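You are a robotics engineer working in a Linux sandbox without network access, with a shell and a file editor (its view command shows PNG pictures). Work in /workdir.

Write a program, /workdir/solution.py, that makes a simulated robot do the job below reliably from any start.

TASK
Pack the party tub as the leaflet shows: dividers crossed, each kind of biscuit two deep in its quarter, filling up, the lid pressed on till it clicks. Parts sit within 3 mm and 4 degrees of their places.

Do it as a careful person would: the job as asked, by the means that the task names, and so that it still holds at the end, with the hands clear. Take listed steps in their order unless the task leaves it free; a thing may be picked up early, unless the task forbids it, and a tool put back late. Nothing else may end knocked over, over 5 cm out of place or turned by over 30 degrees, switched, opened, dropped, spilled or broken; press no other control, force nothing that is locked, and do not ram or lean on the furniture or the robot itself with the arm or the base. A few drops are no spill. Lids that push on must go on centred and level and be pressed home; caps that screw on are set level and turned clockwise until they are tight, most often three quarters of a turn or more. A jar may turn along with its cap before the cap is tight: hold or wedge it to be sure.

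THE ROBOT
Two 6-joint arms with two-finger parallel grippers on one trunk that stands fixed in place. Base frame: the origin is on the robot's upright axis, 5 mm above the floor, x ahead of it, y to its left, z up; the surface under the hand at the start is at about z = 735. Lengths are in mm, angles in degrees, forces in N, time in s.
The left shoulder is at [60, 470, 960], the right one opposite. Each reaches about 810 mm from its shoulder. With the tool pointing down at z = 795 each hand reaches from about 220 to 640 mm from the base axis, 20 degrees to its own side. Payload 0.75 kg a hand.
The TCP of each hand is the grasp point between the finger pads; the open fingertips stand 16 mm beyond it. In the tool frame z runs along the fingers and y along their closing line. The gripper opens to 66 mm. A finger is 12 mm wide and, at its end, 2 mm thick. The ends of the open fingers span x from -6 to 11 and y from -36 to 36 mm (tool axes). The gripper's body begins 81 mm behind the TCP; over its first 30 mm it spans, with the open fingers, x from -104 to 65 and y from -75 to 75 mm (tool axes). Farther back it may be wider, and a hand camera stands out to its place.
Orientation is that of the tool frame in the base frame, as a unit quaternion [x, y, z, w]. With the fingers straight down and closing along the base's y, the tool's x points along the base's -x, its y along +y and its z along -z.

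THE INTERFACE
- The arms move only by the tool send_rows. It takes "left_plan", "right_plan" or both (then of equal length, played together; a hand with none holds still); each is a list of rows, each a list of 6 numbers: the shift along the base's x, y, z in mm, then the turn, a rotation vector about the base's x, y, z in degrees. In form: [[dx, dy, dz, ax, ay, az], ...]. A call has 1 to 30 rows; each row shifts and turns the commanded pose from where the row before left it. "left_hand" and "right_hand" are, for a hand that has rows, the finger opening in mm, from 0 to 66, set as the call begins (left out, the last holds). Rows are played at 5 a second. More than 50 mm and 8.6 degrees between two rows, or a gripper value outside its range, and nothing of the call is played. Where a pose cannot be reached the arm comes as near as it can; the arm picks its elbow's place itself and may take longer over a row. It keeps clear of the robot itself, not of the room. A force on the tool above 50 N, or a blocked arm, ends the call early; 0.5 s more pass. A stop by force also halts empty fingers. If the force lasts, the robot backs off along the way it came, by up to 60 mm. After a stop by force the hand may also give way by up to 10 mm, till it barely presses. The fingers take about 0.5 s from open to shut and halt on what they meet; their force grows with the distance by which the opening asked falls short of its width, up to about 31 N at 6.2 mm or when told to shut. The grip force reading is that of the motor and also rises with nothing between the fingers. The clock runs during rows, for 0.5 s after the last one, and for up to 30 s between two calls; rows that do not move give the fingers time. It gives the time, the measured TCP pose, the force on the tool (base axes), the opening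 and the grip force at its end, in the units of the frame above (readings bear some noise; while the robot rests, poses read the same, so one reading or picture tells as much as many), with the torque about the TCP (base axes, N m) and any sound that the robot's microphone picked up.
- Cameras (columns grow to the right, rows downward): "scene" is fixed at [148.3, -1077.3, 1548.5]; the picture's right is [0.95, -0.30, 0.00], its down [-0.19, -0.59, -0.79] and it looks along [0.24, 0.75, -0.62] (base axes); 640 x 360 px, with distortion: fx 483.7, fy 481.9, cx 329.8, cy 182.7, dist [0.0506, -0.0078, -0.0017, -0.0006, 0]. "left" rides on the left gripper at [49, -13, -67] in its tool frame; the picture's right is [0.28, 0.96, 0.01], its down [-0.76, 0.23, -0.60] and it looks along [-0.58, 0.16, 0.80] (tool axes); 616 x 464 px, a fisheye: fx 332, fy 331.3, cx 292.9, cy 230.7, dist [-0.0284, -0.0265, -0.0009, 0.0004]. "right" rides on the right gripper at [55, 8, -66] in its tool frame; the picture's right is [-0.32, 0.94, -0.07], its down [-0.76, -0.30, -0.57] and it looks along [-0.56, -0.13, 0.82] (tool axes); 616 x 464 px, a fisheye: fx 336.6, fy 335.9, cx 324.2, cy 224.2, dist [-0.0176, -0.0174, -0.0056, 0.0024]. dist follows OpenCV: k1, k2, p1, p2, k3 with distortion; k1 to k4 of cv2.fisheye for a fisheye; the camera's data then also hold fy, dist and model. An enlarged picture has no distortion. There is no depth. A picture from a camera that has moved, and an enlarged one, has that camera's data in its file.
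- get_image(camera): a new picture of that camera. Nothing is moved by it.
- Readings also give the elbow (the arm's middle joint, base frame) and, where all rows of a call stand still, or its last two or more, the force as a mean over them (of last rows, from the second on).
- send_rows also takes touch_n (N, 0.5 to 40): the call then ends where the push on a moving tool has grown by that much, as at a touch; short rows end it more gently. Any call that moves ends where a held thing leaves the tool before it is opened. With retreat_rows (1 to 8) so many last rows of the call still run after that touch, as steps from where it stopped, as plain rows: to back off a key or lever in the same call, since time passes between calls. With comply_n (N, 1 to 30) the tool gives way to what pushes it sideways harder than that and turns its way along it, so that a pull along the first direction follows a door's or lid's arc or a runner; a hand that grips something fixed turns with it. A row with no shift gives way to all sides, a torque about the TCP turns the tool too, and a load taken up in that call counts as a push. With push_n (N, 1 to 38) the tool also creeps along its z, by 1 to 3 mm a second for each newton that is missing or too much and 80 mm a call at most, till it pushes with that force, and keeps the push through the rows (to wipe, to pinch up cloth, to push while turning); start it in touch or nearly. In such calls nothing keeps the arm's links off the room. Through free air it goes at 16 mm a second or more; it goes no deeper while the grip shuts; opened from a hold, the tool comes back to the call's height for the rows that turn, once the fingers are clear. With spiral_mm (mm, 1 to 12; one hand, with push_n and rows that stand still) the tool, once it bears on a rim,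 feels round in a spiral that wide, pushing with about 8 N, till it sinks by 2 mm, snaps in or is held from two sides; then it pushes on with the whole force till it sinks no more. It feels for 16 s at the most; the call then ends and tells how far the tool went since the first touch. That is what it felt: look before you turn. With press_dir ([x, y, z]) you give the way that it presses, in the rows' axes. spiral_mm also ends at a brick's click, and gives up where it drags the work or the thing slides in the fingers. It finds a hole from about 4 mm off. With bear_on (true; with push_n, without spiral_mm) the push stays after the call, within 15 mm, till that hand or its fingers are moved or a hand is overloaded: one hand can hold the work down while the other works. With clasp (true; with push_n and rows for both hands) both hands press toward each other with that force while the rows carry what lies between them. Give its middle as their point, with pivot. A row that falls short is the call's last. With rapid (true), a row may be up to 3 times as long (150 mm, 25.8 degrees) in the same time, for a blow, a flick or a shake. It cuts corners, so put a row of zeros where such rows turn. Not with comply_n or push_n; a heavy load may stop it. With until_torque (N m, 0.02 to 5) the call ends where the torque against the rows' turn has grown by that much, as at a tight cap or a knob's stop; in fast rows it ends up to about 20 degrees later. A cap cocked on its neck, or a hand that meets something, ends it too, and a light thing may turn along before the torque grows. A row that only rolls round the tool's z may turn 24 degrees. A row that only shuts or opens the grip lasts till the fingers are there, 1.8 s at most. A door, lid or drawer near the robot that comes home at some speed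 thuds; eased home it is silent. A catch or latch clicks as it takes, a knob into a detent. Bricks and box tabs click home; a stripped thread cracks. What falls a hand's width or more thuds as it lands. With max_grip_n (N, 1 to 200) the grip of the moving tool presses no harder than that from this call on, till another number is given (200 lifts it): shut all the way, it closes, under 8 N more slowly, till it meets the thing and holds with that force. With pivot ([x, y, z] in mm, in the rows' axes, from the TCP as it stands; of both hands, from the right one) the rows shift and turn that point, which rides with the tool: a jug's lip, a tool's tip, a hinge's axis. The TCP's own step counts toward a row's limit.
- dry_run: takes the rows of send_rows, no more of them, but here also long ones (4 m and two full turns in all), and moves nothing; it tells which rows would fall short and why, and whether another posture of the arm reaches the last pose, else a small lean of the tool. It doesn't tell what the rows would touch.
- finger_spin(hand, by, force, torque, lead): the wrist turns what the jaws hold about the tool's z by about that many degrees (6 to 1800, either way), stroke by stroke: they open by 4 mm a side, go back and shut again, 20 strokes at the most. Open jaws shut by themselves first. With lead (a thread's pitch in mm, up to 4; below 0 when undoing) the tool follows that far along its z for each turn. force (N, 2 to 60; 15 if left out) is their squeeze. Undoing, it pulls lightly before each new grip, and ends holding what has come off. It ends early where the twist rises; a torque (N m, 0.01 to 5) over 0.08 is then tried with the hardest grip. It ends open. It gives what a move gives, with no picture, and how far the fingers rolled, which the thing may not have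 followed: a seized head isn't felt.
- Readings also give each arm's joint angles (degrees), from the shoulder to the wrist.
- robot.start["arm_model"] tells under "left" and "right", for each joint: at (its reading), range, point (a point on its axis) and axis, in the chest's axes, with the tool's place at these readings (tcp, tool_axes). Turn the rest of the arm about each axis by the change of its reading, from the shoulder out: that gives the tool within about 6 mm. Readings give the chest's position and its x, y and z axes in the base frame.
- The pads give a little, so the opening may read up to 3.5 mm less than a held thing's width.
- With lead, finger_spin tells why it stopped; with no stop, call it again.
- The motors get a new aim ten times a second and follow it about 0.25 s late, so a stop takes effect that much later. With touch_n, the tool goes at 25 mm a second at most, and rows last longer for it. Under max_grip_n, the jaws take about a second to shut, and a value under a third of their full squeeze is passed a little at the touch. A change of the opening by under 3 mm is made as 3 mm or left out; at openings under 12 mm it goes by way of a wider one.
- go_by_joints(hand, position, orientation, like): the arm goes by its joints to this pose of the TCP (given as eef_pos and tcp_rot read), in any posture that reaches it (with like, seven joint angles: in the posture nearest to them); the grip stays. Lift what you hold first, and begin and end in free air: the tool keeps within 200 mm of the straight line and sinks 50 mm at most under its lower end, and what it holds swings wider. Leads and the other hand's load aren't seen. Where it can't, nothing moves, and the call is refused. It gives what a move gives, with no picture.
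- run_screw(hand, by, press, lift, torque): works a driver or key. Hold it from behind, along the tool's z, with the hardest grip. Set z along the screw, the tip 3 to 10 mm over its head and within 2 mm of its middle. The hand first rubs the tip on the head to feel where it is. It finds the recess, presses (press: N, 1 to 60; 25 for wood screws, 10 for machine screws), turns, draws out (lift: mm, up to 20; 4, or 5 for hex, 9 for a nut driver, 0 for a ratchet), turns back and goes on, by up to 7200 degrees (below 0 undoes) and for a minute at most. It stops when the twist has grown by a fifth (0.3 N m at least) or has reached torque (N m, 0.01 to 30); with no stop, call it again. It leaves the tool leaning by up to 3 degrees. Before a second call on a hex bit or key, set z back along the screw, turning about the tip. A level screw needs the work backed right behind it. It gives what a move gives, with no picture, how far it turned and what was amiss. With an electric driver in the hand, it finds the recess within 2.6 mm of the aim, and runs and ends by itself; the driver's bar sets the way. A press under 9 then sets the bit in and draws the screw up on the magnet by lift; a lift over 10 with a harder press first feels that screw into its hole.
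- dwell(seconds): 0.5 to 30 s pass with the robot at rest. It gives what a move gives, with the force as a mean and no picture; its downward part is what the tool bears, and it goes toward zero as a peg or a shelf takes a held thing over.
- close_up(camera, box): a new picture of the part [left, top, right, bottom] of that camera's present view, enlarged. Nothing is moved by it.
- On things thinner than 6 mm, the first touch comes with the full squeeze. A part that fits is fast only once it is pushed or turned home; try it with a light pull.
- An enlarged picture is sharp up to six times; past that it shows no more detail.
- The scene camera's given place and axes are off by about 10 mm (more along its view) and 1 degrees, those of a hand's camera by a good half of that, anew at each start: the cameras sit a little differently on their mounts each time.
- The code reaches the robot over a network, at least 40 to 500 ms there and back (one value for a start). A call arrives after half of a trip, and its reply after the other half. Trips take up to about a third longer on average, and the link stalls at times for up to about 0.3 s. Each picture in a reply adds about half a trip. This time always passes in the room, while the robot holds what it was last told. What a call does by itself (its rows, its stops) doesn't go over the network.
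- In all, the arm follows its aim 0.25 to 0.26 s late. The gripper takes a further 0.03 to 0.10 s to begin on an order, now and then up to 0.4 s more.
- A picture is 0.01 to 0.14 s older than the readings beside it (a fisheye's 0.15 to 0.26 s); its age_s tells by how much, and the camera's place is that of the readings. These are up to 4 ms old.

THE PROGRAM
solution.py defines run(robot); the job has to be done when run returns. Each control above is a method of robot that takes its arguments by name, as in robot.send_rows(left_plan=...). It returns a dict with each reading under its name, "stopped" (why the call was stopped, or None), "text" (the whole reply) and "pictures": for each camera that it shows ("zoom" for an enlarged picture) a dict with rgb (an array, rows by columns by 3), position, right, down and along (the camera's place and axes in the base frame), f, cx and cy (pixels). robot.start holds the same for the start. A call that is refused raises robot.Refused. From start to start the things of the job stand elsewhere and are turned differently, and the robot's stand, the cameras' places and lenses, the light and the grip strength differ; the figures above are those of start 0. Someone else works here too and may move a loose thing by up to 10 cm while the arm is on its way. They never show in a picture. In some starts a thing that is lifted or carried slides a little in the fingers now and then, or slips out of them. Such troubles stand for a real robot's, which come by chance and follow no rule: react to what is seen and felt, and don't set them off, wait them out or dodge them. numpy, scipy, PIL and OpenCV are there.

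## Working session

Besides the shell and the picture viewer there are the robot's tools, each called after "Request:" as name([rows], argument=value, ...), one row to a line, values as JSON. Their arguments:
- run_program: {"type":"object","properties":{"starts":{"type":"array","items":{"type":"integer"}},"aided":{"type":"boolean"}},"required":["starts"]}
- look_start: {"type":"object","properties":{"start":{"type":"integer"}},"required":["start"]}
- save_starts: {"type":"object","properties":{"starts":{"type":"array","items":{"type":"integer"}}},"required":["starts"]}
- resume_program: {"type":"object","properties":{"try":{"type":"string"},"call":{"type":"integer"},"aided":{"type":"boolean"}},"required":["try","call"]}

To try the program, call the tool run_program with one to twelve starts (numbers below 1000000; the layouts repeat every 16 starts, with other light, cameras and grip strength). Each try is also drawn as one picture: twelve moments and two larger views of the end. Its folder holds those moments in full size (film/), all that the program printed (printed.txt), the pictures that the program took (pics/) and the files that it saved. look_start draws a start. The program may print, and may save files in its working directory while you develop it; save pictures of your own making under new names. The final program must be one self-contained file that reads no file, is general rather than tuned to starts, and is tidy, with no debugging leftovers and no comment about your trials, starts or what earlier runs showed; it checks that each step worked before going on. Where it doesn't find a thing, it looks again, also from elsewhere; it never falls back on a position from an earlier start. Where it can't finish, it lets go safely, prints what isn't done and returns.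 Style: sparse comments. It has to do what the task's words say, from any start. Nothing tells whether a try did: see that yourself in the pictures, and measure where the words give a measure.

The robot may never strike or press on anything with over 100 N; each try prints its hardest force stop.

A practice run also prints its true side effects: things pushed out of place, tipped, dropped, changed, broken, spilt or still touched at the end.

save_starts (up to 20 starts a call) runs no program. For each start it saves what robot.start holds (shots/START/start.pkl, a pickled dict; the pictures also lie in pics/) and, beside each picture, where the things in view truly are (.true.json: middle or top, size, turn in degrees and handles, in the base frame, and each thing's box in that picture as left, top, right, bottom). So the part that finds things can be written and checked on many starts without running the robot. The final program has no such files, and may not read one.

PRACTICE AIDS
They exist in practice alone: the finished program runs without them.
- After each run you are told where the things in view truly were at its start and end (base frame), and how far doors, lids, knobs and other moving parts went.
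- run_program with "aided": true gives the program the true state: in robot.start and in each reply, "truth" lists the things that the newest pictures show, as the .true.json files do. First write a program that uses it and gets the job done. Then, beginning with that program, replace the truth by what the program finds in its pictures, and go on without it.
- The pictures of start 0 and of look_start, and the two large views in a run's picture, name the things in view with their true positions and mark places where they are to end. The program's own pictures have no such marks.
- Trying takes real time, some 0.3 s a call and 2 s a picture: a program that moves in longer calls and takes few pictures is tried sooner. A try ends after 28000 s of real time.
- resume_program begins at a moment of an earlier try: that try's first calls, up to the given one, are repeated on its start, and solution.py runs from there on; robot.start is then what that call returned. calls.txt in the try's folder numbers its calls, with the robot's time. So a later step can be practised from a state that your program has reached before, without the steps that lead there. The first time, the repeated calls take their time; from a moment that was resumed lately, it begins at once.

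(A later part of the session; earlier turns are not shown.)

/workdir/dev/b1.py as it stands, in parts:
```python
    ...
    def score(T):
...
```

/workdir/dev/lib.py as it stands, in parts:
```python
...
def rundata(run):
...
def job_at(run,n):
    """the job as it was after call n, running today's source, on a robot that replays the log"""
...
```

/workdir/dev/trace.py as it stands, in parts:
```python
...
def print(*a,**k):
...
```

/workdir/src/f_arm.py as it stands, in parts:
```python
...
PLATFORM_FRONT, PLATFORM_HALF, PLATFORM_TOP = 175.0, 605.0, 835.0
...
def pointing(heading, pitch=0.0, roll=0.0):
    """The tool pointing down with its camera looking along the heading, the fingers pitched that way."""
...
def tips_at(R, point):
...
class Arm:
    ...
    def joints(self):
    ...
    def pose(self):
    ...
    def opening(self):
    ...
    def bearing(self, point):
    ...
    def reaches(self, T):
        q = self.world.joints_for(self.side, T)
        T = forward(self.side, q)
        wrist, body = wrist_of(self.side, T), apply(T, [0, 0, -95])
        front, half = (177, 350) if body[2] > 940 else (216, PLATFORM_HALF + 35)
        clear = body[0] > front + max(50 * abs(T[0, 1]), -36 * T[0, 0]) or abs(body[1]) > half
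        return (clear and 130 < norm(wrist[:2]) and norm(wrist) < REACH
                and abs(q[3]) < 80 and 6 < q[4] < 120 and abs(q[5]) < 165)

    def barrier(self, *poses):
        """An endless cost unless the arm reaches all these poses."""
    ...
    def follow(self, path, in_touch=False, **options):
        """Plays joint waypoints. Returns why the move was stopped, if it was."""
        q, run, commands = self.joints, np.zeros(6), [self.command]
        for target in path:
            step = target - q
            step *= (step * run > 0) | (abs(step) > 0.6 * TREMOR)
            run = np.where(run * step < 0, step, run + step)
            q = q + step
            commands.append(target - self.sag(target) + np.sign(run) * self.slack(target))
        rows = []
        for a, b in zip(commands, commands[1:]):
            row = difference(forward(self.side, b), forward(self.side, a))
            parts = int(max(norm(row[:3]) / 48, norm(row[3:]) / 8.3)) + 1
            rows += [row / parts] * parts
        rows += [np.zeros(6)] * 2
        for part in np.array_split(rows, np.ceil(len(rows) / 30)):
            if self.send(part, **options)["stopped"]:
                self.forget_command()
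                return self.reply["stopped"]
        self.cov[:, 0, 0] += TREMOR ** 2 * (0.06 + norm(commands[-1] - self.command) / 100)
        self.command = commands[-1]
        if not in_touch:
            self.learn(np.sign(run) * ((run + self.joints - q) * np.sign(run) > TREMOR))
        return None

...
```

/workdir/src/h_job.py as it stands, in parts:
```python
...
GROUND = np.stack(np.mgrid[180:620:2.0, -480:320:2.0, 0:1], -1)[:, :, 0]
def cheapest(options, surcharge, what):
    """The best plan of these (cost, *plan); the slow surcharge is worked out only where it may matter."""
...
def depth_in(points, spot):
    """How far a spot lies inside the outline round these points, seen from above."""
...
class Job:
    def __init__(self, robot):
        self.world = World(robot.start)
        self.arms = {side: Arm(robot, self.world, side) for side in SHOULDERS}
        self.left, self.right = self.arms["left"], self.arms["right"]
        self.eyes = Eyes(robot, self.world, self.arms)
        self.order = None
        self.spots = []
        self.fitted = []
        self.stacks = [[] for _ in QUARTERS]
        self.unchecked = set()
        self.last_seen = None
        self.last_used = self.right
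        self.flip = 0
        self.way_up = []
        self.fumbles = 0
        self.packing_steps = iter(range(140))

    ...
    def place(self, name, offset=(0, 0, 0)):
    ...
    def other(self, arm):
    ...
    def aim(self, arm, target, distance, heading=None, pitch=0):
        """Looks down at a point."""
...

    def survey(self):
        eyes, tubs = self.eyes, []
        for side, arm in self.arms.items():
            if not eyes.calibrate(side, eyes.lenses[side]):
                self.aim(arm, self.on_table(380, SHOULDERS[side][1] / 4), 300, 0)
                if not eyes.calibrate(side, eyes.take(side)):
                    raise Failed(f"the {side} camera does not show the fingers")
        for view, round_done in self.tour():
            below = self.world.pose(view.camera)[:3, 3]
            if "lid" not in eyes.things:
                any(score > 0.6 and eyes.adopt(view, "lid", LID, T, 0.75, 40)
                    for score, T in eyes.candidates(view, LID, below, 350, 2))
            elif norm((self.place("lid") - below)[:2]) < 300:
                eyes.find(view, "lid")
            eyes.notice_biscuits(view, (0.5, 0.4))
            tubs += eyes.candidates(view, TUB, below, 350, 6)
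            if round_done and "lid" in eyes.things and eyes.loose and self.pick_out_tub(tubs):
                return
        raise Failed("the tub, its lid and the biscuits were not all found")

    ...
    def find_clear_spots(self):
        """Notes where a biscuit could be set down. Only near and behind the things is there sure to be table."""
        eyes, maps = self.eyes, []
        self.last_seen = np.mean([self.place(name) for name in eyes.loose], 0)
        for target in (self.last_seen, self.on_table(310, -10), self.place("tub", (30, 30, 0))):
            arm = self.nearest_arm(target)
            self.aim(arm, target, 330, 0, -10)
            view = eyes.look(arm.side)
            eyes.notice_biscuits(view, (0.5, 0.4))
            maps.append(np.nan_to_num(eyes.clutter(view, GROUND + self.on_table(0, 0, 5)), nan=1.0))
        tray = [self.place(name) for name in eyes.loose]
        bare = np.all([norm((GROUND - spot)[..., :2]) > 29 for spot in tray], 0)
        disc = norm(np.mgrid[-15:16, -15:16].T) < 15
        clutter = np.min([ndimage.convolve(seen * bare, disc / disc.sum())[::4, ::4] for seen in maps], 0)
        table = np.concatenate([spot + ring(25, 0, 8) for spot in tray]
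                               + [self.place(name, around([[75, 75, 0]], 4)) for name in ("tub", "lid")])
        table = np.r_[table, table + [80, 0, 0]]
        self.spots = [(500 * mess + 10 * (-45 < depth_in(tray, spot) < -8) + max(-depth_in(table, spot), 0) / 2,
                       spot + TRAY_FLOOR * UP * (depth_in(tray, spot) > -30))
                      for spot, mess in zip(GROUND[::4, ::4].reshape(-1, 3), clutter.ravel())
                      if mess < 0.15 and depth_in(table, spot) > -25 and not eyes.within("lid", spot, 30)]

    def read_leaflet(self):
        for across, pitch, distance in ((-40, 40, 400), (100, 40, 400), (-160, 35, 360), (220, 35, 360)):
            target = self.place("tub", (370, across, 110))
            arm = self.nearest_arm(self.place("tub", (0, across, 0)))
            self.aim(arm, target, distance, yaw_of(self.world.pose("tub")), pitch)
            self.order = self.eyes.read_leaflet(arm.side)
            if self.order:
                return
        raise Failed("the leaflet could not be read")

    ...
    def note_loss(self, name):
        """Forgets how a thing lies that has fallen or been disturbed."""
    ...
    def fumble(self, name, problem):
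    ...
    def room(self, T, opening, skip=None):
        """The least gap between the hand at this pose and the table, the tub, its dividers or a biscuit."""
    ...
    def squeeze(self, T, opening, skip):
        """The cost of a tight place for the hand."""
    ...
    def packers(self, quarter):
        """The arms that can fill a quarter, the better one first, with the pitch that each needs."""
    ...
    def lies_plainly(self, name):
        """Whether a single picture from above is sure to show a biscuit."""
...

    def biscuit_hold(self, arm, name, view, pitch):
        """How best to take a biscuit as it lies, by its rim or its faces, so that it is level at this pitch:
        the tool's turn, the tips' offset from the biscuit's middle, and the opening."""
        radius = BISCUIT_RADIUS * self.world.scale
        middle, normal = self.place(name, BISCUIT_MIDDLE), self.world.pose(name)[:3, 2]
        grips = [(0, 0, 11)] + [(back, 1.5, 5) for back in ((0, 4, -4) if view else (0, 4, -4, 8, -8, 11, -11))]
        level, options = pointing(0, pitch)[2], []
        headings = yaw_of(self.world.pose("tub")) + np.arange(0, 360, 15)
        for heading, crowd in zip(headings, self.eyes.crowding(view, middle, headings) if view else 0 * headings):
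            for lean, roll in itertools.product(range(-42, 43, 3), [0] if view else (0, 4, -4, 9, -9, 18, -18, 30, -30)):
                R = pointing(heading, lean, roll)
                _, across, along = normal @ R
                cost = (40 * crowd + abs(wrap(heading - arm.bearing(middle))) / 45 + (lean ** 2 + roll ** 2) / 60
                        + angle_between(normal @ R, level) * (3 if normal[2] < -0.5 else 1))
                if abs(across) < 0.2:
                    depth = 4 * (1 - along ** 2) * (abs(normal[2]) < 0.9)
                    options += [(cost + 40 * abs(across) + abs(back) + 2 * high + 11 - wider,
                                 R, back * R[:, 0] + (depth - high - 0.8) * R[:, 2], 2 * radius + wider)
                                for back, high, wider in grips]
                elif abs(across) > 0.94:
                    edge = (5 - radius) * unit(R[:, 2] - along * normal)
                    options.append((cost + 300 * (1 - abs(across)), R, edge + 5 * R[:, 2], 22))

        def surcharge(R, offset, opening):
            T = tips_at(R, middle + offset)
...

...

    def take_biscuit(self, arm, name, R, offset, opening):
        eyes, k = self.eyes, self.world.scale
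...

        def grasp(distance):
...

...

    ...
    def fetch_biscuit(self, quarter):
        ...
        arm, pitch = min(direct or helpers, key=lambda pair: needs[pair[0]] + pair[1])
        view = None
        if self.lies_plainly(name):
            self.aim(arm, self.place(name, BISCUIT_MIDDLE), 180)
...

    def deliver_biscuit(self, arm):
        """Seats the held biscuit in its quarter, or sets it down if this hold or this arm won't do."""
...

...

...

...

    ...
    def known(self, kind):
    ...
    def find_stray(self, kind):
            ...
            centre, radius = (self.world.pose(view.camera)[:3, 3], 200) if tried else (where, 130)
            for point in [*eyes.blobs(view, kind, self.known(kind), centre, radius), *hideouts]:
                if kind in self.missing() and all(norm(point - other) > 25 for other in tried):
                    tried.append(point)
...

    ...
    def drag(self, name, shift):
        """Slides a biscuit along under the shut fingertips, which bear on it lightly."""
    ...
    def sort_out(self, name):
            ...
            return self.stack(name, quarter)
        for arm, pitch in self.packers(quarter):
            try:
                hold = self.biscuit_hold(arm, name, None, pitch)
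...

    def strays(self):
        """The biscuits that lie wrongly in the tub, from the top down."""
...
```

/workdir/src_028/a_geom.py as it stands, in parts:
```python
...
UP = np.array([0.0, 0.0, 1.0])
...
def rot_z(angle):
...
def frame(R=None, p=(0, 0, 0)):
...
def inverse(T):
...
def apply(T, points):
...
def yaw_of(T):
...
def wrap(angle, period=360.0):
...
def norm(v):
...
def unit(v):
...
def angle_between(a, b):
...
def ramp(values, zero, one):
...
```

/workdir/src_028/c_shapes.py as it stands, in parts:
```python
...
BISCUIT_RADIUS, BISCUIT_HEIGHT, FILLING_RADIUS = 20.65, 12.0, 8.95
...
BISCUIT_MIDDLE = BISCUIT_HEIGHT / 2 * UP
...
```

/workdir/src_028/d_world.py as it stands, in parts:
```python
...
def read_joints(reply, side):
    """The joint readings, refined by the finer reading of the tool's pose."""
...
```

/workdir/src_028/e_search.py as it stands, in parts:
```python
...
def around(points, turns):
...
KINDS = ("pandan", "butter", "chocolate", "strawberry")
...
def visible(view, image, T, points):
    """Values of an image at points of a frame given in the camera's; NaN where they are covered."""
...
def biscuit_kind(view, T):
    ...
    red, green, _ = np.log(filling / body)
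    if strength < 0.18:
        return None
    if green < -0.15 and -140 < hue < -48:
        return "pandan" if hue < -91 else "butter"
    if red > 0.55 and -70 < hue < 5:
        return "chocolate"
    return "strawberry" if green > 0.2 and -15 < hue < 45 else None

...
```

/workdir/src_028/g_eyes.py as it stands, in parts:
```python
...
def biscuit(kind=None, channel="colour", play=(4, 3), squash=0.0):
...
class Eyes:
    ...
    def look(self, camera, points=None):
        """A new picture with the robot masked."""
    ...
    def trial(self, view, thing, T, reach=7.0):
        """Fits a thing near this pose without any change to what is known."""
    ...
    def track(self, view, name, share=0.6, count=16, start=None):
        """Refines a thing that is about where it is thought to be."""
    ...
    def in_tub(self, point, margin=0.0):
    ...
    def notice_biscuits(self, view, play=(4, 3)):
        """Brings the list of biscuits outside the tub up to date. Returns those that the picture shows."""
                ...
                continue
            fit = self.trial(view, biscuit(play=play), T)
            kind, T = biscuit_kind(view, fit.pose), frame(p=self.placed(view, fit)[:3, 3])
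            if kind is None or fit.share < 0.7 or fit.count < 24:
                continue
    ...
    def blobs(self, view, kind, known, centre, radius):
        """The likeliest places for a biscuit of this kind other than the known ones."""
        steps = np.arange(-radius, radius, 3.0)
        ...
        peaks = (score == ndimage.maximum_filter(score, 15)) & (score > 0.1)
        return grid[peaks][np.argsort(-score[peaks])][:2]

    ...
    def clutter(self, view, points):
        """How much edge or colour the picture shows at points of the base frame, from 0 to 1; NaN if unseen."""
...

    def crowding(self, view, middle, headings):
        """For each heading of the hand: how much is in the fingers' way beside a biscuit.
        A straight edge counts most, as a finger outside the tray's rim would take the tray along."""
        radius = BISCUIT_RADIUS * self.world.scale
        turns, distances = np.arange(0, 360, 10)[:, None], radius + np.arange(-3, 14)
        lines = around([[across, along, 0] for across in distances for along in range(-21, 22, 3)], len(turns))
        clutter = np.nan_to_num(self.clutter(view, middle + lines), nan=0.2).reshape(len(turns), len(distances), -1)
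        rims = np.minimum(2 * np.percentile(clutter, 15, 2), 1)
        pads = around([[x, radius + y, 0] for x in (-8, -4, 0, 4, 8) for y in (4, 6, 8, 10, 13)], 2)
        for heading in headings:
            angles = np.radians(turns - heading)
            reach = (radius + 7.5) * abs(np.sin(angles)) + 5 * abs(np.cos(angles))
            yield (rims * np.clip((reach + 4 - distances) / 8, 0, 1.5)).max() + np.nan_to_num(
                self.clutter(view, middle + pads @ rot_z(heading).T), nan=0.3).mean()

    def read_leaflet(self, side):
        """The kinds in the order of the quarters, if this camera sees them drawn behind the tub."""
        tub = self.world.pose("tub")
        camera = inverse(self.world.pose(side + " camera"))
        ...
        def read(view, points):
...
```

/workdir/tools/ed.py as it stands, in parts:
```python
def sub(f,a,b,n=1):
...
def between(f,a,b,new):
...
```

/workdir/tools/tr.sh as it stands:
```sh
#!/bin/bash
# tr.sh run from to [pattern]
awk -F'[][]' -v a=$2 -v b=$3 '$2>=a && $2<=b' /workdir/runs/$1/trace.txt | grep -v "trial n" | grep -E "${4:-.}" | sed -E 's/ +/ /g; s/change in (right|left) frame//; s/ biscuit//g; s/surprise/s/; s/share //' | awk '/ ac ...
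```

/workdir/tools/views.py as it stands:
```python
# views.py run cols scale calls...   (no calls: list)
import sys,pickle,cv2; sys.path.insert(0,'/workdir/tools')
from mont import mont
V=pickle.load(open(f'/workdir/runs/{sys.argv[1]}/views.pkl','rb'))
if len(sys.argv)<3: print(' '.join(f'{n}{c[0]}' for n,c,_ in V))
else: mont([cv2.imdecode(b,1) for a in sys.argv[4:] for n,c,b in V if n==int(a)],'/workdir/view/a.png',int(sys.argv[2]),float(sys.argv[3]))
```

```bash
cd /workdir && cp -r src src_035post && cat tools/ed.py && python3 - <<'EOF'
import sys; sys.path.insert(0,'tools')
from ed import *
sub('src/f_arm.py','else (216, PLATFORM_HALF + 35)','else (222, PLATFORM_HALF + 35)')
sub('src/f_arm.py','''        self.command = commands[-1]
        if not in_touch:''','''        self.cov[:, 0, 0] += "out of reach" in self.reply["text"]
        self.command = commands[-1]
        if not in_touch:''')
sub('src/e_search.py','''    if strength < 0.18:
        return None
    if green < -0.15 and -140 < hue < -48:
        return "pandan" if hue < -91 else "butter"
    if red > 0.55 and -70 < hue < 5:
        return "chocolate"
    return "strawberry" if green > 0.2 and -15 < hue < 45 else None''','''    if green < min(red, 0) - 0.17 and -140 < hue < -48:
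        return "pandan" if hue < -91 else "butter"
    if strength < 0.14 or green < max(red, 0.1) + 0.1:
        return None
    if red > 0.45:
        return "chocolate" if -70 < hue < 20 else None
    return "strawberry" if -20 < hue < 45 else None''')
sub('src/g_eyes.py','''            fit = self.trial(view, biscuit(play=play), T)
''','''            # each biscuit entered corrects the camera's place
            fit = self.trial(view, biscuit(play=play), self.world.pose(view.camera) @ inverse(camera) @ T)
''')
sub('src/g_eyes.py','if kind is None or fit.share < 0.7 or fit.count < 24:','if kind is None or fit.share < 0.65 or fit.count < 24:')
sub('src/g_eyes.py','''        """The likeliest places for a biscuit of this kind other than the known ones."""''','''        """Places with the colour of this kind of biscuit, other than the known ones, the likeliest first."""''')
sub('src/g_eyes.py','return grid[peaks][np.argsort(-score[peaks])][:2]','return list(grid[peaks][np.argsort(-score[peaks])])')
between('src/g_eyes.py','    def crowding(self','    def read_leaflet','''    def crowding(self, view, middle, headings):
        """For each heading of the hand: how much is in the fingers' way beside a biscuit.
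        A long dark line counts most, as a finger outside the tray's rim would take the tray along."""
        radius = BISCUIT_RADIUS * self.world.scale
        ridges = ndimage.grey_dilation(ndimage.black_tophat(np.log(view.channels["light"]), 7), 3)
        ridges[ndimage.grey_dilation(view.channels["colour"], 7) > 0.5] = np.nan
        turns, distances = np.arange(0, 360, 4)[:, None], radius + np.arange(-2, 18)
        lines = around([[[[across, along, 0] for along in range(-60, 61, 4)] for across in distances]], len(turns))
        votes = np.tanh(visible(view, ridges, inverse(self.world.pose(view.camera)), middle + lines) / 0.25)
        rims = np.maximum(*(np.nansum(part, 2) / (np.isfinite(part).sum(2) + 2) for part in (votes[..., :20], votes[..., -20:])))
        pads = around([[x, radius + y, 0] for x in (-8, -4, 0, 4, 8) for y in (4, 6, 8, 10, 13)], 2)
        for heading in headings:
            angles = np.radians(turns - heading)
            reach = (radius + 7.5) * abs(np.sin(angles)) + 5 * abs(np.cos(angles))
            yield (ramp(rims, 0.45, 0.7) * np.clip((reach + 2 - distances) / 8, 0, 1.5)).max() + np.nan_to_num(
                self.clutter(view, middle + pads @ rot_z(heading).T), nan=0.3).mean()

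''')
# decoys
sub('src/h_job.py','''        self.spots = []
        self.fitted''','''        self.spots = []
        self.decoys = []
        self.fitted''')
sub('src/h_job.py','''            eyes.notice_biscuits(view, (0.5, 0.4))
            tubs +=''','''            self.take_stock(view)
            tubs +=''')
sub('src/h_job.py','''            eyes.notice_biscuits(view, (0.5, 0.4))
            maps.append''','''            self.take_stock(view)
            maps.append''')
sub('src/h_job.py','''    def survey(self):''','''    def take_stock(self, view):
        """Notes the biscuits, and what else has their colours and might later be taken for a lost one."""
        self.eyes.notice_biscuits(view, (0.5, 0.4))
        below = self.world.pose(view.camera)[:3, 3]
        self.decoys += [(kind, point) for kind in KINDS for point in self.eyes.blobs(view, kind, [], below, 330)]

    def survey(self):''')
sub('src/h_job.py','''        bare = np.all([norm((GROUND''','''        self.decoys = [(kind, point) for kind, point in self.decoys if depth_in(tray, point) < -40 and not eyes.in_tub(point, 10)]
        bare = np.all([norm((GROUND''')
sub('src/h_job.py','''            for point in [*eyes.blobs(view, kind, self.known(kind), centre, radius), *hideouts]:
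''','''            blobs = [point for point in eyes.blobs(view, kind, self.known(kind), centre, radius)
                     if all(norm(point - decoy) > 22 for colour, decoy in self.decoys if colour == kind)]
            for point in blobs[:2] + hideouts:
''')
# holds
between('src/h_job.py','    def biscuit_hold(self','    def take_biscuit','''    def biscuit_hold(self, takers, name, view=None):
        """How best to take a biscuit as it lies, by its rim or its faces: the arm, the tool's turn, the tips' offset
        from the biscuit's middle, and the opening. Each taker is an arm and the pitch at which to hold it level."""
        radius = BISCUIT_RADIUS * self.world.scale
        middle, normal = self.place(name, BISCUIT_MIDDLE), self.world.pose(name)[:3, 2]
        grips = [(0, 0, 11)] + [(back, 1.5, 5) for back in ((0, 4, -4) if view else (0, 4, -4, 8, -8, 11, -11))]
        headings, options = yaw_of(self.world.pose("tub")) + np.arange(0, 360, 15), []
        crowds = self.eyes.crowding(view, middle, headings) if view else 0 * headings
        for (rank, (arm, pitch)), (heading, crowd), lean, roll in itertools.product(
                enumerate(takers), zip(headings, crowds), range(-42, 43, 3), [0] if view else (0, 4, -4, 9, -9, 18, -18, 30, -30)):
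            R = pointing(heading, lean, roll)
            _, across, along = normal @ R
            cost = (35 * rank + 40 * crowd + abs(wrap(heading - arm.bearing(middle))) / 45 + (lean ** 2 + roll ** 2) / 60
                    + angle_between(normal @ R, pointing(0, pitch)[2]) * (3 if normal[2] < -0.5 else 1))
            if abs(across) < 0.2:
                depth = 4 * (1 - along ** 2) * (abs(normal[2]) < 0.9)
                options += [(cost + 40 * abs(across) + abs(back) + 2 * high + 11 - wider,
                             arm, R, back * R[:, 0] + (depth - high - 0.8) * R[:, 2], 2 * radius + wider)
                            for back, high, wider in grips]
            elif abs(across) > 0.94:
                edge = (5 - radius) * unit(R[:, 2] - along * normal)
                options.append((cost + 300 * (1 - abs(across)), arm, R, edge + 5 * R[:, 2], 22))

        def surcharge(arm, R, offset, opening):
            T = tips_at(R, middle + offset)
            return (arm.barrier(T, T @ frame(p=-24 * UP))
                    or max(self.squeeze(T, opening, name), self.squeeze(T, min(opening - 7, 2 * radius), name)))

        return cheapest(options, surcharge, f"the {name}")

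''')
between('src/h_job.py','''        view = None
        if self.lies_plainly(name):''','    def deliver_biscuit','''        taker, *hold = self.biscuit_hold([(arm, pitch), (self.other(arm), 3)], name, self.view_biscuit(arm, name))
        if taker is not arm:
            self.view_biscuit(taker, name)
        self.take_biscuit(name, taker, *hold)

''')
sub('src/h_job.py','''    def biscuit_hold(self''','''    def view_biscuit(self, arm, name):
        """A picture that confirms a biscuit's place, or None if it does not lie plainly."""
        if not self.lies_plainly(name):
            return None
        self.aim(arm, self.place(name, BISCUIT_MIDDLE), 180)
        eyes, view = self.eyes, self.eyes.look(arm.side)
        if name not in eyes.notice_biscuits(view) and not (name in eyes.loose and eyes.track(view, name)):
            self.fumble(name, f"the {name} has moved")
        return view

    def biscuit_hold(self''')
sub('src/h_job.py','def take_biscuit(self, arm, name, R, offset, opening):','def take_biscuit(self, name, arm, R, offset, opening):')
between('src/h_job.py','''        for arm, pitch in self.packers(quarter):
            try:''','    def strays','''        try:
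            hold = self.biscuit_hold(self.packers(quarter), name)
        except Failed:
            self.drag(name, shift if abs(world.pose(name)[2, 2]) > 0.98 else 9 * unit(shift))
            return self.note_loss(name)
        self.take_biscuit(name, *hold)

''')
EOF
cat dev/trace.py; tools/tr.sh 035_start69 375 700 "==|!!|close_on|STRAY|PLACE" | grep -v "note_\|recover\|pack_bis\|hover\|look_into" | cut -c1-160
```

```text
def sub(f,a,b,n=1):
    s=open(f).read(); assert s.count(a)>=1,(f,a); open(f,'w').write(s.replace(a,b) if n==0 else s.replace(a,b,n))
def between(f,a,b,new):
    s=open(f).read(); i=s.index(a); j=s.index(b,i+1) if b else len(s); open(f,'w').write(s[:i]+new+s[j:])

# ======== development tracing (never part of the final file)
import pickle, os, time, traceback, zlib
MARK=[0]
np.set_printoptions(precision=1, suppress=True, linewidth=200, floatmode='fixed')
LOG=[]; TXT=open('trace.txt','w'); CALLS=[0]; TRUTH={}
def say(*a): print(f'[{CALLS[0]}]',*a,file=TXT,flush=True)
SNAPS={}; JOB=[]
def snapshot(j):
    w=dict(j.world.__dict__); w['cov']=w['cov'].copy()
    th={n:('TUB' if t is TUB else 'LID' if t is LID else 'FALLEN_LID' if t is FALLEN_LID else dict(t.shape.keywords)) for n,t in j.eyes.things.items()}
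    job={a:b for a,b in j.__dict__.items() if a not in('world','arms','left','right','eyes','last_used','spots')}
    return zlib.compress(pickle.dumps(dict(world=w,arms={k:{a:b for a,b in arm.__dict__.items() if a not in('robot','world','reply')} for k,arm in j.arms.items()},job=job,last=j.last_used.side,loose=j.eyes.loose,things=th)),1)
class Spy:
    def __init__(s,r):
        s._r=r; s.start=r.start; s.Refused=r.Refused; LOG.append(('start',{},r.start)); TRUTH['now']=TRUTH['start']=r.start.get('truth')
    def __getattr__(s,n):
        def f(**k):
            if CALLS[0]>1100: raise SystemError('too many calls')
            if JOB and (n!='send_rows' or LOG[-1][0]!='send_rows' or MARK[0]): SNAPS[CALLS[0]]=snapshot(JOB[0]); MARK[0]=0
            r=getattr(s._r,n)(**k); CALLS[0]+=1
            q=dict(r)
            if q.get('pictures'): q['pictures']={c:{a:(cv2.imencode('.png',b)[1] if a=='rgb' else b) for a,b in p.items()} for c,p in r['pictures'].items()}
            LOG.append((n,k,q))
            if r.get('truth'): TRUTH['now']=r['truth']
            if r.get('stopped'): say('STOPPED',r['stopped'])
            for a in r:
                if 'sound' in a or 'hear' in a: say('SOUND',a,r[a])
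            return r
        return f
VIEWS=[]
_v0=View.__init__
def _v(s,p,c):
    _v0(s,p,c); s.call=CALLS[0]; s.im=np.ascontiguousarray(np.clip(s.rgb[...,::-1]*200,0,255).astype(np.uint8)); VIEWS.append((s.call,c,s.im)); cv2.putText(s.im,f'{s.call}',(5,s.im.shape[0]-8),0,.8,(0,255,255),2)
View.__init__=_v
def _dots(im,uv,col,r=1):
    for u in np.reshape(uv,(-1,2)):
        if abs(u).max()<3000: cv2.circle(im,tuple(int(round(a*8)) for a in u),int(r*8),col,-1,cv2.LINE_AA,3)
_f0=World.fit
QUIET=[0]
def _show(view,name,f):
    say(f'   fit {view.camera[:5]} {name} n{f.count}/{f.seen.sum()} share {f.share:.2f} surprise {f.surprise:.1f}')
    if name!='trial': uv=view.project(apply(f.pose,f.points)); _dots(view.im,uv[f.seen],(0,0,255)); _dots(view.im,uv[f.matched],(255,0,255))
def _f(s,view,name,shape,start=None,reach=None):
    f=_f0(s,view,name,shape,start,reach)
    if not QUIET[0]: _show(view,name,f)
    return f
World.fit=_f
_a0=World.accept
def _a(s,view,name,f):
    if QUIET[0]==2: return _a0(s,view,name,f)
    h=view.camera.split()[0]; h=h if h in SHOULDERS else 'right'
    b=s.pose(name,h); _a0(s,view,name,f); uv=view.project(apply(f.pose,f.points)); _dots(view.im,uv[f.seen],(0,0,255)); _dots(view.im,uv[f.matched],(0,255,0))
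    say(f'      accept {name}: change in {h} frame',difference(s.pose(name,h),b),f'k {s.scale:.3f}')
World.accept=_a
_g0=Arm.go
def _g(s,*p,**k):
    n=CALLS[0]; _g0(s,*p,**k)
    if k.get('within'): say(f'   go {s.side} calls {CALLS[0]-n} err',difference(s.pose,p[-1]),'F',s.reply.get(s.side+'_mean force'))
Arm.go=_g
_p0=Arm.grip
def _p(s,*a,**k):
    _p0(s,*a,**k); say(f'   grip {a[0]:.1f}',*a[1:],'->',s.opening,s.reply[s.side+'_grip_force'])
Arm.grip=_p
def _wrap(cls,n,show=False):
    f=getattr(cls,n)
    def g(s,*a,**k):
        MARK[0]=1
        if not show: say('==',n,*[getattr(x,'side',x) for x in a if isinstance(x,(str,int,Arm))])
        r=f(s,*a,**k)
        if show: say('  ',n,'->',r)
        return r
    setattr(cls,n,g)
for _n in dir(Job):
    if _n.split('_')[0] in('survey','read','locate','find','take','fit','pass','pack','set','press','recover','hover','pick','check','nudge','draw','turn','stand','inspect','free','look','round','deliver','fetch','sort','drag','put','note','close'): _wrap(Job,_n)
for _n in('read_leaflet','identify_divider','notice_biscuits'): _wrap(Eyes,_n,True)
def _wf(n):
    f=globals()[n]
    def g(*a,**k):
        r=f(*a,**k); say('  ',n,'->',str(r).replace('np.float64','').replace('np.int64','').replace('np.float32','')); return r
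    globals()[n]=g
_wf('slot_scores'); _wf('drawn_order')
def tell():
    T=TRUTH['now']
    tub=[t for t in T or [] if t['name']=='party tub']
    if not tub: return ''
    tub=tub[0]; k=tub['size'][0]/160; yaw=wrap(tub['yaw'],90); out=[]
    for t in T:
        p=(np.array(t['centre'])-tub['centre'])@rot_z(yaw); z=t['foot_top_z'][0]-tub['foot_top_z'][0]
        if abs(p[:2]).max()<90 and t['name'].endswith(' biscuit'): out.append(f"{t['name'][:2]} z{z:.0f} {p[:2]-np.sign(p[:2])*39.4*k} t{t['tilt']}")
    return '; '.join(out)
_l0=Job.look_into_tub
def _l(s,*a,**k):
    r=_l0(s,*a,**k); say('   TUB est','; '.join(f"{st[-1][:2]} {s.world.pose(st[-1],'tub')[:2,3]-q*s.world.scale}{'' if st[-1] in r else '?'}" for st,q in zip(s.stacks,QUARTERS) if st),'| true',tell()); return r
Job.look_into_tub=_l
PLACED=[]
_k0=Job.stack
def _k(s,name,quarter):
    arm=s.holder()
    if arm:
        w=s.world; e=apply(w.pose(name,'tub'),BISCUIT_MIDDLE*w.scale)-BISCUIT_MIDDLE*w.scale-apply(inverse(w.pose('tub')),s.biscuit_seat(quarter))
        say('   PLACE',name[:2],arm.side[0],'L',len(s.stacks[quarter]),e,f'tilt {tilt_of(w.pose(name)):.0f} pitch {180-tilt_of(arm.pose):.0f} room {s.room(arm.pose,arm.opening+4.5):.1f} toolx',w.pose(arm.side,'tub')[:2,0])
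    _k0(s,name,quarter)
Job.stack=_k
_c0=Job.note_hold
def _c(s,arm,name,*a,**k):
    say('   close_on',name,'tips in thing',apply(inverse(s.world.pose(name)),arm.tips),f'pitch {180-tilt_of(arm.pose):.0f} depth {41.3*s.world.scale-arm.opening:.1f} F',arm.reply[arm.side+'_grip_force']); _c0(s,arm,name,*a,**k)
Job.note_hold=_c
_e0=Job.lid_is_square
def _e(s):
    ok=_e0(s); T={t['name']:t for t in TRUTH['now'] or []}; r=difference(s.world.pose("lid"), s.lid_seat(s.flip))
    say('   LID est',ok,r,'| true',*([np.subtract(T['tub lid']['centre'],T['party tub']['centre'])-[0,0,32.1*s.world.scale],wrap(T['tub lid']['yaw']-T['party tub']['yaw'],90),T['tub lid']['tilt']] if 'tub lid' in T and 'party tub' in T else [])); return ok
Job.lid_is_square=_e
_s0=Eyes.fit_strays
def _s(s,shots,kind,point):
    P=_s0(s,shots,kind,point); T=TRUTH['now'] or []; tub=[t for t in T if t['name']=='party tub']; B=inverse(s.world.pose('tub')); k=s.world.scale
    tr=(lambda c:(np.array(c)-[*tub[0]['centre'][:2],tub[0]['foot_top_z'][0]])@rot_z(wrap(tub[0]['yaw'],90))) if tub else lambda c:apply(B,c)
    say('   STRAY',kind[:4],'at',apply(B,point),*[f'{apply(p,BISCUIT_MIDDLE*k)} t{tilt_of(p):.0f}' for p in P],'| true',*[f"{tr(t['centre'])} t{t['tilt']}" for t in T if t['name'].startswith(kind[:4])])
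    for p in P:
        for v,C in shots:
            for Q,c in((ring(20.65,0,24),(255,0,0)),(np.r_[ring(20.65,12,24),ring(9,12,10)],(255,255,0))): _dots(v.im,v.project(apply(C@p,Q*k)),c)
    return P
Eyes.fit_strays=_s
_h0=Eyes.track_held
def _h(s,view,arm):
    QUIET[0]=1; r=_h0(s,view,arm); QUIET[0]=0; say('   held',arm.held,r,'slide',s.world[arm.side+' grip']); return r
Eyes.track_held=_h
_t0=Eyes.track_tub
def _t(s,*a):
    QUIET[0]=1; r=_t0(s,*a); QUIET[0]=0; return r
Eyes.track_tub=_t
_b0=Eyes.believe
def _b(s,view,name,f,*a):
    if QUIET[0]: _show(view,name,f)
    return _b0(s,view,name,f,*a)
Eyes.believe=_b
_j0=Job.__init__
def _j(s,r): _j0(s,r); JOB[:]=[s]
Job.__init__=_j
_print=print
def print(*a,**k):
    if 'file' not in k: say('!!',*a); a=(f'[{CALLS[0]}]',)+tuple(str(x).replace('; the commanded pose is now the measured one','').replace('pack quarter ','q')[:130] for x in a)
    _print(*a,**k)
_run=run
def run(robot):
    try: _run(Spy(robot))
    except Exception: traceback.print_exc(); say(traceback.format_exc())
    pickle.dump(dict(SNAPS,spots=JOB[0].spots if JOB else []),open('snaps.pkl','wb'))
    pickle.dump(LOG,open('log.pkl','wb'))
    pickle.dump([(n,c,cv2.imencode('.jpg',im,[1,92])[1]) for n,c,im in VIEWS],open('views.pkl','wb'))

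[376] == inspect pandan
[386] STRAY pand at [14.0 14.4 14.5] [20.2 21.2 17.3] t33 [41.8 32.3 8.9] t4 | true [20.3 20.9 18.0] t30 [41.3 32.9 9.0] t0
[386] == sort_out pandan 9
[386] == take_biscuit left pandan 9
[394] close_on pandan 9 tips in thing [-2.1 2.1 3.9] pitch 18 depth -4.8 F 5.4
[395] !! pack thes: the fingers missed the pandan 9
[396] == find_stray pandan
[400] == inspect pandan
[409] STRAY pand at [12.9 18.5 14.5] [20.1 21.8 17.1] t33 [41.3 32.1 9.4] t5 | true [19.8 22.2 18.0] t29 [41.3 32.9 9.0] t0
[409] == sort_out pandan 11
[409] == take_biscuit left pandan 11
[416] close_on pandan 11 tips in thing [-0.1 -1.0 5.8] pitch 18 depth -4.0 F 2.5
[417] !! pack thes: the fingers missed the pandan 11
[418] == find_stray pandan
[422] == inspect pandan
[430] STRAY pand at [10.8 17.3 14.5] [41.6 32.7 8.4] t2 [20.5 21.1 17.6] t32 | true [20.9 20.9 17.0] t28 [42.6 32.9 9.0] t0
[430] == sort_out pandan 14
[430] == take_biscuit left pandan 14
[439] close_on pandan 14 tips in thing [0.2 0.6 4.3] pitch 9 depth -4.0 F 3.1
[440] !! pack thes: the fingers missed the pandan 14
[441] == find_stray pandan
[445] == inspect pandan
[452] STRAY pand at [11.6 20.1 14.5] [20.0 21.9 18.0] t33 [40.5 33.4 10.5] t8 | true [20.9 22.2 17.0] t29 [42.0 33.6 9.0] t0
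[452] == sort_out pandan 15
[452] == take_biscuit left pandan 15
[463] close_on pandan 15 tips in thing [-1.2 -1.6 3.9] pitch 9 depth -2.5 F 6.4
[464] !! pack thes: the fingers missed the pandan 15
[465] == find_stray pandan
[468] == inspect pandan
[475] STRAY pand at [15.2 13.1 14.7] [20.8 22.7 15.6] t169 [41.4 33.1 8.5] t4 | true [20.5 22.6 17.0] t28 [42.4 34.1 9.0] t0
[475] == sort_out pandan 17
[475] == take_biscuit left pandan 17
[481] close_on pandan 17 tips in thing [ 1.2 -1.2 4.8] pitch 22 depth -0.5 F 4.1
[482] !! pack thes: the pandan 17 has left the fingers
[482] == find_stray pandan
[486] == inspect pandan
[493] STRAY pand at [10.1 23.1 14.7] [19.5 25.9 17.3] t35 [41.6 33.3 8.9] t1 | true [18.3 25.4 17.0] t29 [42.1 33.1 9.0] t0
[493] == sort_out pandan 19
[493] == take_biscuit left pandan 19
[499] close_on pandan 19 tips in thing [-0.3 -0.8 4.0] pitch 18 depth -3.6 F 2.5
[500] !! pack thes: the fingers missed the pandan 19
[501] == find_stray pandan
[504] == inspect pandan
[511] STRAY pand at [13.3 19.2 14.7] [19.5 26.3 17.6] t36 [41.9 33.6 8.0] t1 | true [20.0 26.1 17.0] t30 [42.4 33.5 9.0] t0
[511] == sort_out pandan 21
[511] == take_biscuit left pandan 21
[519] close_on pandan 21 tips in thing [ 8.8 2.5 -0.8] pitch 9 depth 1.4 F 3.7
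[520] == set_down left
[528] == sort_out pandan 22
[528] == drag pandan 22
[536] == check_quarter 0
[538] == sort_out butter 3
[538] == take_biscuit right butter 3
[550] close_on butter 3 tips in thing [-0.5 -0.5 5.1] pitch 5 depth 0.7 F 3.5
[551] == check_quarter 0
[553] == check_quarter 0
[553] == check_quarter 1
[555] == check_quarter 2
[557] == check_quarter 3
[559] == check_quarter 3
[559] == deliver_biscuit right
[566] PLACE bu r L 0 [0.5 0.9 5.8] tilt 4 pitch 2 room 0.3 toolx [-1.0 0.0]
[568] == find_stray pandan
[571] == inspect pandan
[578] STRAY pand at [39.0 38.1 14.4] [42.4 36.3 8.7] t3 | true [-27.8 373.9 9.0] t0 [41.5 37.0 8.0] t0
[578] == find_stray butter
[580] == inspect butter
[587] STRAY butt at [36.8 36.7 13.9] | true [-39.5 37.0 9.0] t0 [-37.6 36.4 20.0] t0
[587] == inspect butter
[595] STRAY butt at [-36.9 36.9 14.0] [-37.1 35.3 19.6] t1 [-38.4 36.0 9.4] t5 | true [-39.5 37.0 9.0] t0 [-37.6 36.4 20.0] t0
[595] == sort_out butter 24
[595] == take_biscuit right butter 24
[602] close_on butter 24 tips in thing [-1.0 1.5 7.3] pitch 0 depth 1.4 F 3.7
[603] == set_down right
[610] == sort_out butter 25
[610] == drag butter 25
[621] == sort_out pandan 23
[621] == drag pandan 23
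[630] == check_quarter 0
[632] == check_quarter 3
[634] == sort_out pandan 23
[634] == drag pandan 23
[641] == check_quarter 3
[643] == sort_out pandan 23
[643] == drag pandan 23
[649] == check_quarter 3
[651] == fetch_biscuit 0
[654] == take_biscuit right butter 24
[660] close_on butter 24 tips in thing [-1.1 -2.0 4.9] pitch 1 depth 5.4 F 8.9
[661] == deliver_biscuit right
[668] PLACE bu r L 1 [ 0.9 -0.2 4.7] tilt 1 pitch 0 room 5.9 toolx [-1.0 0.0]
[670] == check_quarter 0
[672] == fetch_biscuit 3
[675] == take_biscuit left pandan 21
[681] close_on pandan 21 tips in thing [1.0 0.0 6.8] pitch 9 depth 2.2 F 5.7
[682] == deliver_biscuit left
[693] PLACE pa l L 1 [ 0.5 -1.0 4.8] tilt 2 pitch 9 room 4.7 toolx [-0.0 1.0]
[695] == check_quarter 3
[697] == close_tub
[697] == set_lid
[697] == take_lid
[697] == locate right lid
```

```bash
cd /workdir && cat > dev/t1.py <<'EOF'
exec(open('/workdir/dev/lib.py').read())
import time
run='035_start69'
L,S=rundata(run)
for n,m in ((386,394),(409,416),(430,439),(452,463),(493,499),(511,519)):
    job=job_at(run,m); name=job.strays()[0] if job.strays() else job.left.held; arm=job.left
    job=job_at(run,max(k for k in S if isinstance(k,int) and k<m)); job.world.joints['left']=read_joints(L[m-1][2],'left'); arm=job.left
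    print(n,'old: room',[round(job.room(arm.pose,o,job.strays()[0]),1) for o in (50,46,44,42,40,38)], 'y',job.world.pose('left','tub')[:3,1],'tips',apply(inverse(job.world.pose('tub')),arm.tips),L[m-1][2]['left_opening'])
    job=job_at(run,n); name=job.strays()[0]; t=time.time()
    arm,R,off,op=job.biscuit_hold(job.packers(3),name); T=tips_at(R,job.place(name,BISCUIT_MIDDLE)+off)
    print('   new',arm.side,[round(job.room(T,o,name),1) for o in (50,46,44,42,40,38)],'y',(inverse(job.world.pose('tub'))@T)[:3,1],off@R,round(op,1),round(time.time()-t,1))
EOF
python3 dev/t1.py; tools/tr.sh 035_start69 528 560 "TUB|fit|held" | cut -c1-220;  python3 tools/views.py 035_start69 2 0.9 389 553 559 632
```

```text
386 old: room [np.float64(0.6), -inf, -inf, -inf, -inf, -inf] y [ 0.92 -0.25  0.31] tips [ 19.63  21.26  16.77] 49.9

[530] fit left tub n147/208 0.71 s 0.8
[538] fit left tub n44/46 0.96 s 0.7
[538] fit left lower divider n34/36 0.94 s 2.1
[538] fit left upper divider n40/47 0.85 s 1.7
[538] fit left butter 3 n38/42 0.90 s 1.3
[538] fit left strawberry 6 n37/42 0.88 s 1.9
[538] fit left chocolate 8 n42/42 1.00 s 2.2
[538] fit left pandan 22 n7/37 0.19 s 0.6
[538] TUB est bu [-4.0 0.1]; st [0.4 0.2]; ch [-1.0 0.7]; pa [-0.0 -0.0]? | true pa z3 [ 4.2 -0.9] t0; ch z15 [-2.2 1.5] t0; ch z4 [-2.5 0.5] t0; st z15 [-0.4 -0.3] t0; st z4 [-1.4 -0.0] t0;
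[545] fit right tub n103/107 0.96 s 1.0
[545] fit right butter 3 n37/42 0.88 s 1.4
[553] fit right butter 3 n34/34 1.00 s 0.2
[553] held butter 3 True slide [ 0.0 -0.0 -0.0 -0.0 0.0 0.0]
[553] fit right tub n25/26 0.96 s 0.3
[553] fit right lower divider n11/11 1.00 s 2.8
[553] fit right upper divider n35/38 0.92 s 2.7
[553] fit right butter 5 n7/7 1.00 s 0.5
[553] fit right strawberry 6 n39/40 0.97 s 0.8
[553] fit right chocolate 8 n0/0 0.00 s 0.0
[553] fit right pandan 22 n12/36 0.33 s 1.2
[553] TUB est bu [-0.1 -0.8]?; st [0.3 0.2]; ch [-1.0 0.7]?; pa [0.0 0.0]? | true pa z3 [ 4.2 -0.9] t0; ch z15 [-2.2 1.5] t0; ch z4 [-2.5 0.5] t0; st z15 [-0.4 -0.3] t0; st z4 [-1.4 -0.0] t0
[555] fit right butter 3 n31/33 0.94 s 0.1
[555] held butter 3 True slide [-0.0 -0.0 -0.0 0.0 -0.0 0.0]
[555] fit right tub n17/19 0.89 s 1.9
[555] fit right lower divider n9/9 1.00 s 1.1
[555] fit right upper divider n11/12 0.92 s 3.2
[555] fit right strawberry 6 n34/34 1.00 s 0.3
[555] fit right chocolate 8 n42/42 1.00 s 2.7
[555] fit right pandan 22 n0/0 0.00 s 0.0
[555] TUB est st [ 0.4 -0.2]; ch [-1.1 0.6]; pa [0.0 0.0]? | true pa z3 [ 4.2 -0.9] t0; ch z15 [-2.2 1.5] t0; ch z4 [-2.5 0.5] t0; st z15 [-0.4 -0.3] t0; st z4 [-1.4 -0.0] t0; bu z4 [-1.9 -1
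[557] fit right butter 3 n30/33 0.91 s 0.1
[557] held butter 3 True slide [-0.0 -0.0 -0.0 0.0 -0.0 0.0]
[557] fit right tub n21/28 0.75 s 1.8
[557] fit right lower divider n19/21 0.90 s 1.4
[557] fit right upper divider n12/17 0.71 s 2.0
[557] fit right strawberry 6 n41/42 0.98 s 1.9
[557] fit right chocolate 8 n28/29 0.97 s 0.4
[557] fit right pandan 22 n0/0 0.00 s 0.0
[557] TUB est st [0.3 0.1]; ch [-1.5 1.4]; pa [0.0 0.0]? | true pa z3 [ 4.2 -0.9] t0; ch z15 [-2.2 1.5] t0; ch z4 [-2.5 0.5] t0; st z15 [-0.4 -0.3] t0; st z4 [-1.4 -0.0] t0; bu z4 [-1.9 -1.2
[559] fit right butter 3 n33/33 1.00 s 0.3
[559] held butter 3 True slide [-0.0 -0.0 0.0 0.0 -0.0 0.0]
[559] fit right tub n23/23 1.00 s 0.8
[559] fit right lower divider n27/27 1.00 s 2.3
[559] fit right upper divider n20/32 0.62 s 4.2
[559] fit right strawberry 6 n38/42 0.90 s 2.3
[559] fit right chocolate 8 n10/10 1.00 s 1.3
[559] fit right pandan 22 n7/7 1.00 s 1.3
[559] TUB est st [0.1 0.4]; ch [-1.5 1.4]?; pa [-0.0 -0.0]? | true pa z3 [ 4.2 -0.9] t0; ch z15 [-2.2 1.5] t0; ch z4 [-2.5 0.5] t0; st z15 [-0.4 -0.3] t0; st z4 [-1.4 -0.0] t0; bu z4 [-1.9 -Traceback (most recent call last):
  File "/workdir/dev/t1.py", line 10, in <module>
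    arm,R,off,op=job.biscuit_hold(job.packers(3),name); T=tips_at(R,job.place(name,BISCUIT_MIDDLE)+off)
                 ~~~~~~~~~~~~~~~~^^^^^^^^^^^^^^^^^^^^^
  File "/workdir/src/h_job.py", line 490, in biscuit_hold
    return cheapest(options, surcharge, f"the {name}")
  File "/workdir/src/h_job.py", line 19, in cheapest
    raise Failed(f"{what} is out of reach")
Failed: the pandan biscuit 9 is out of reach
```

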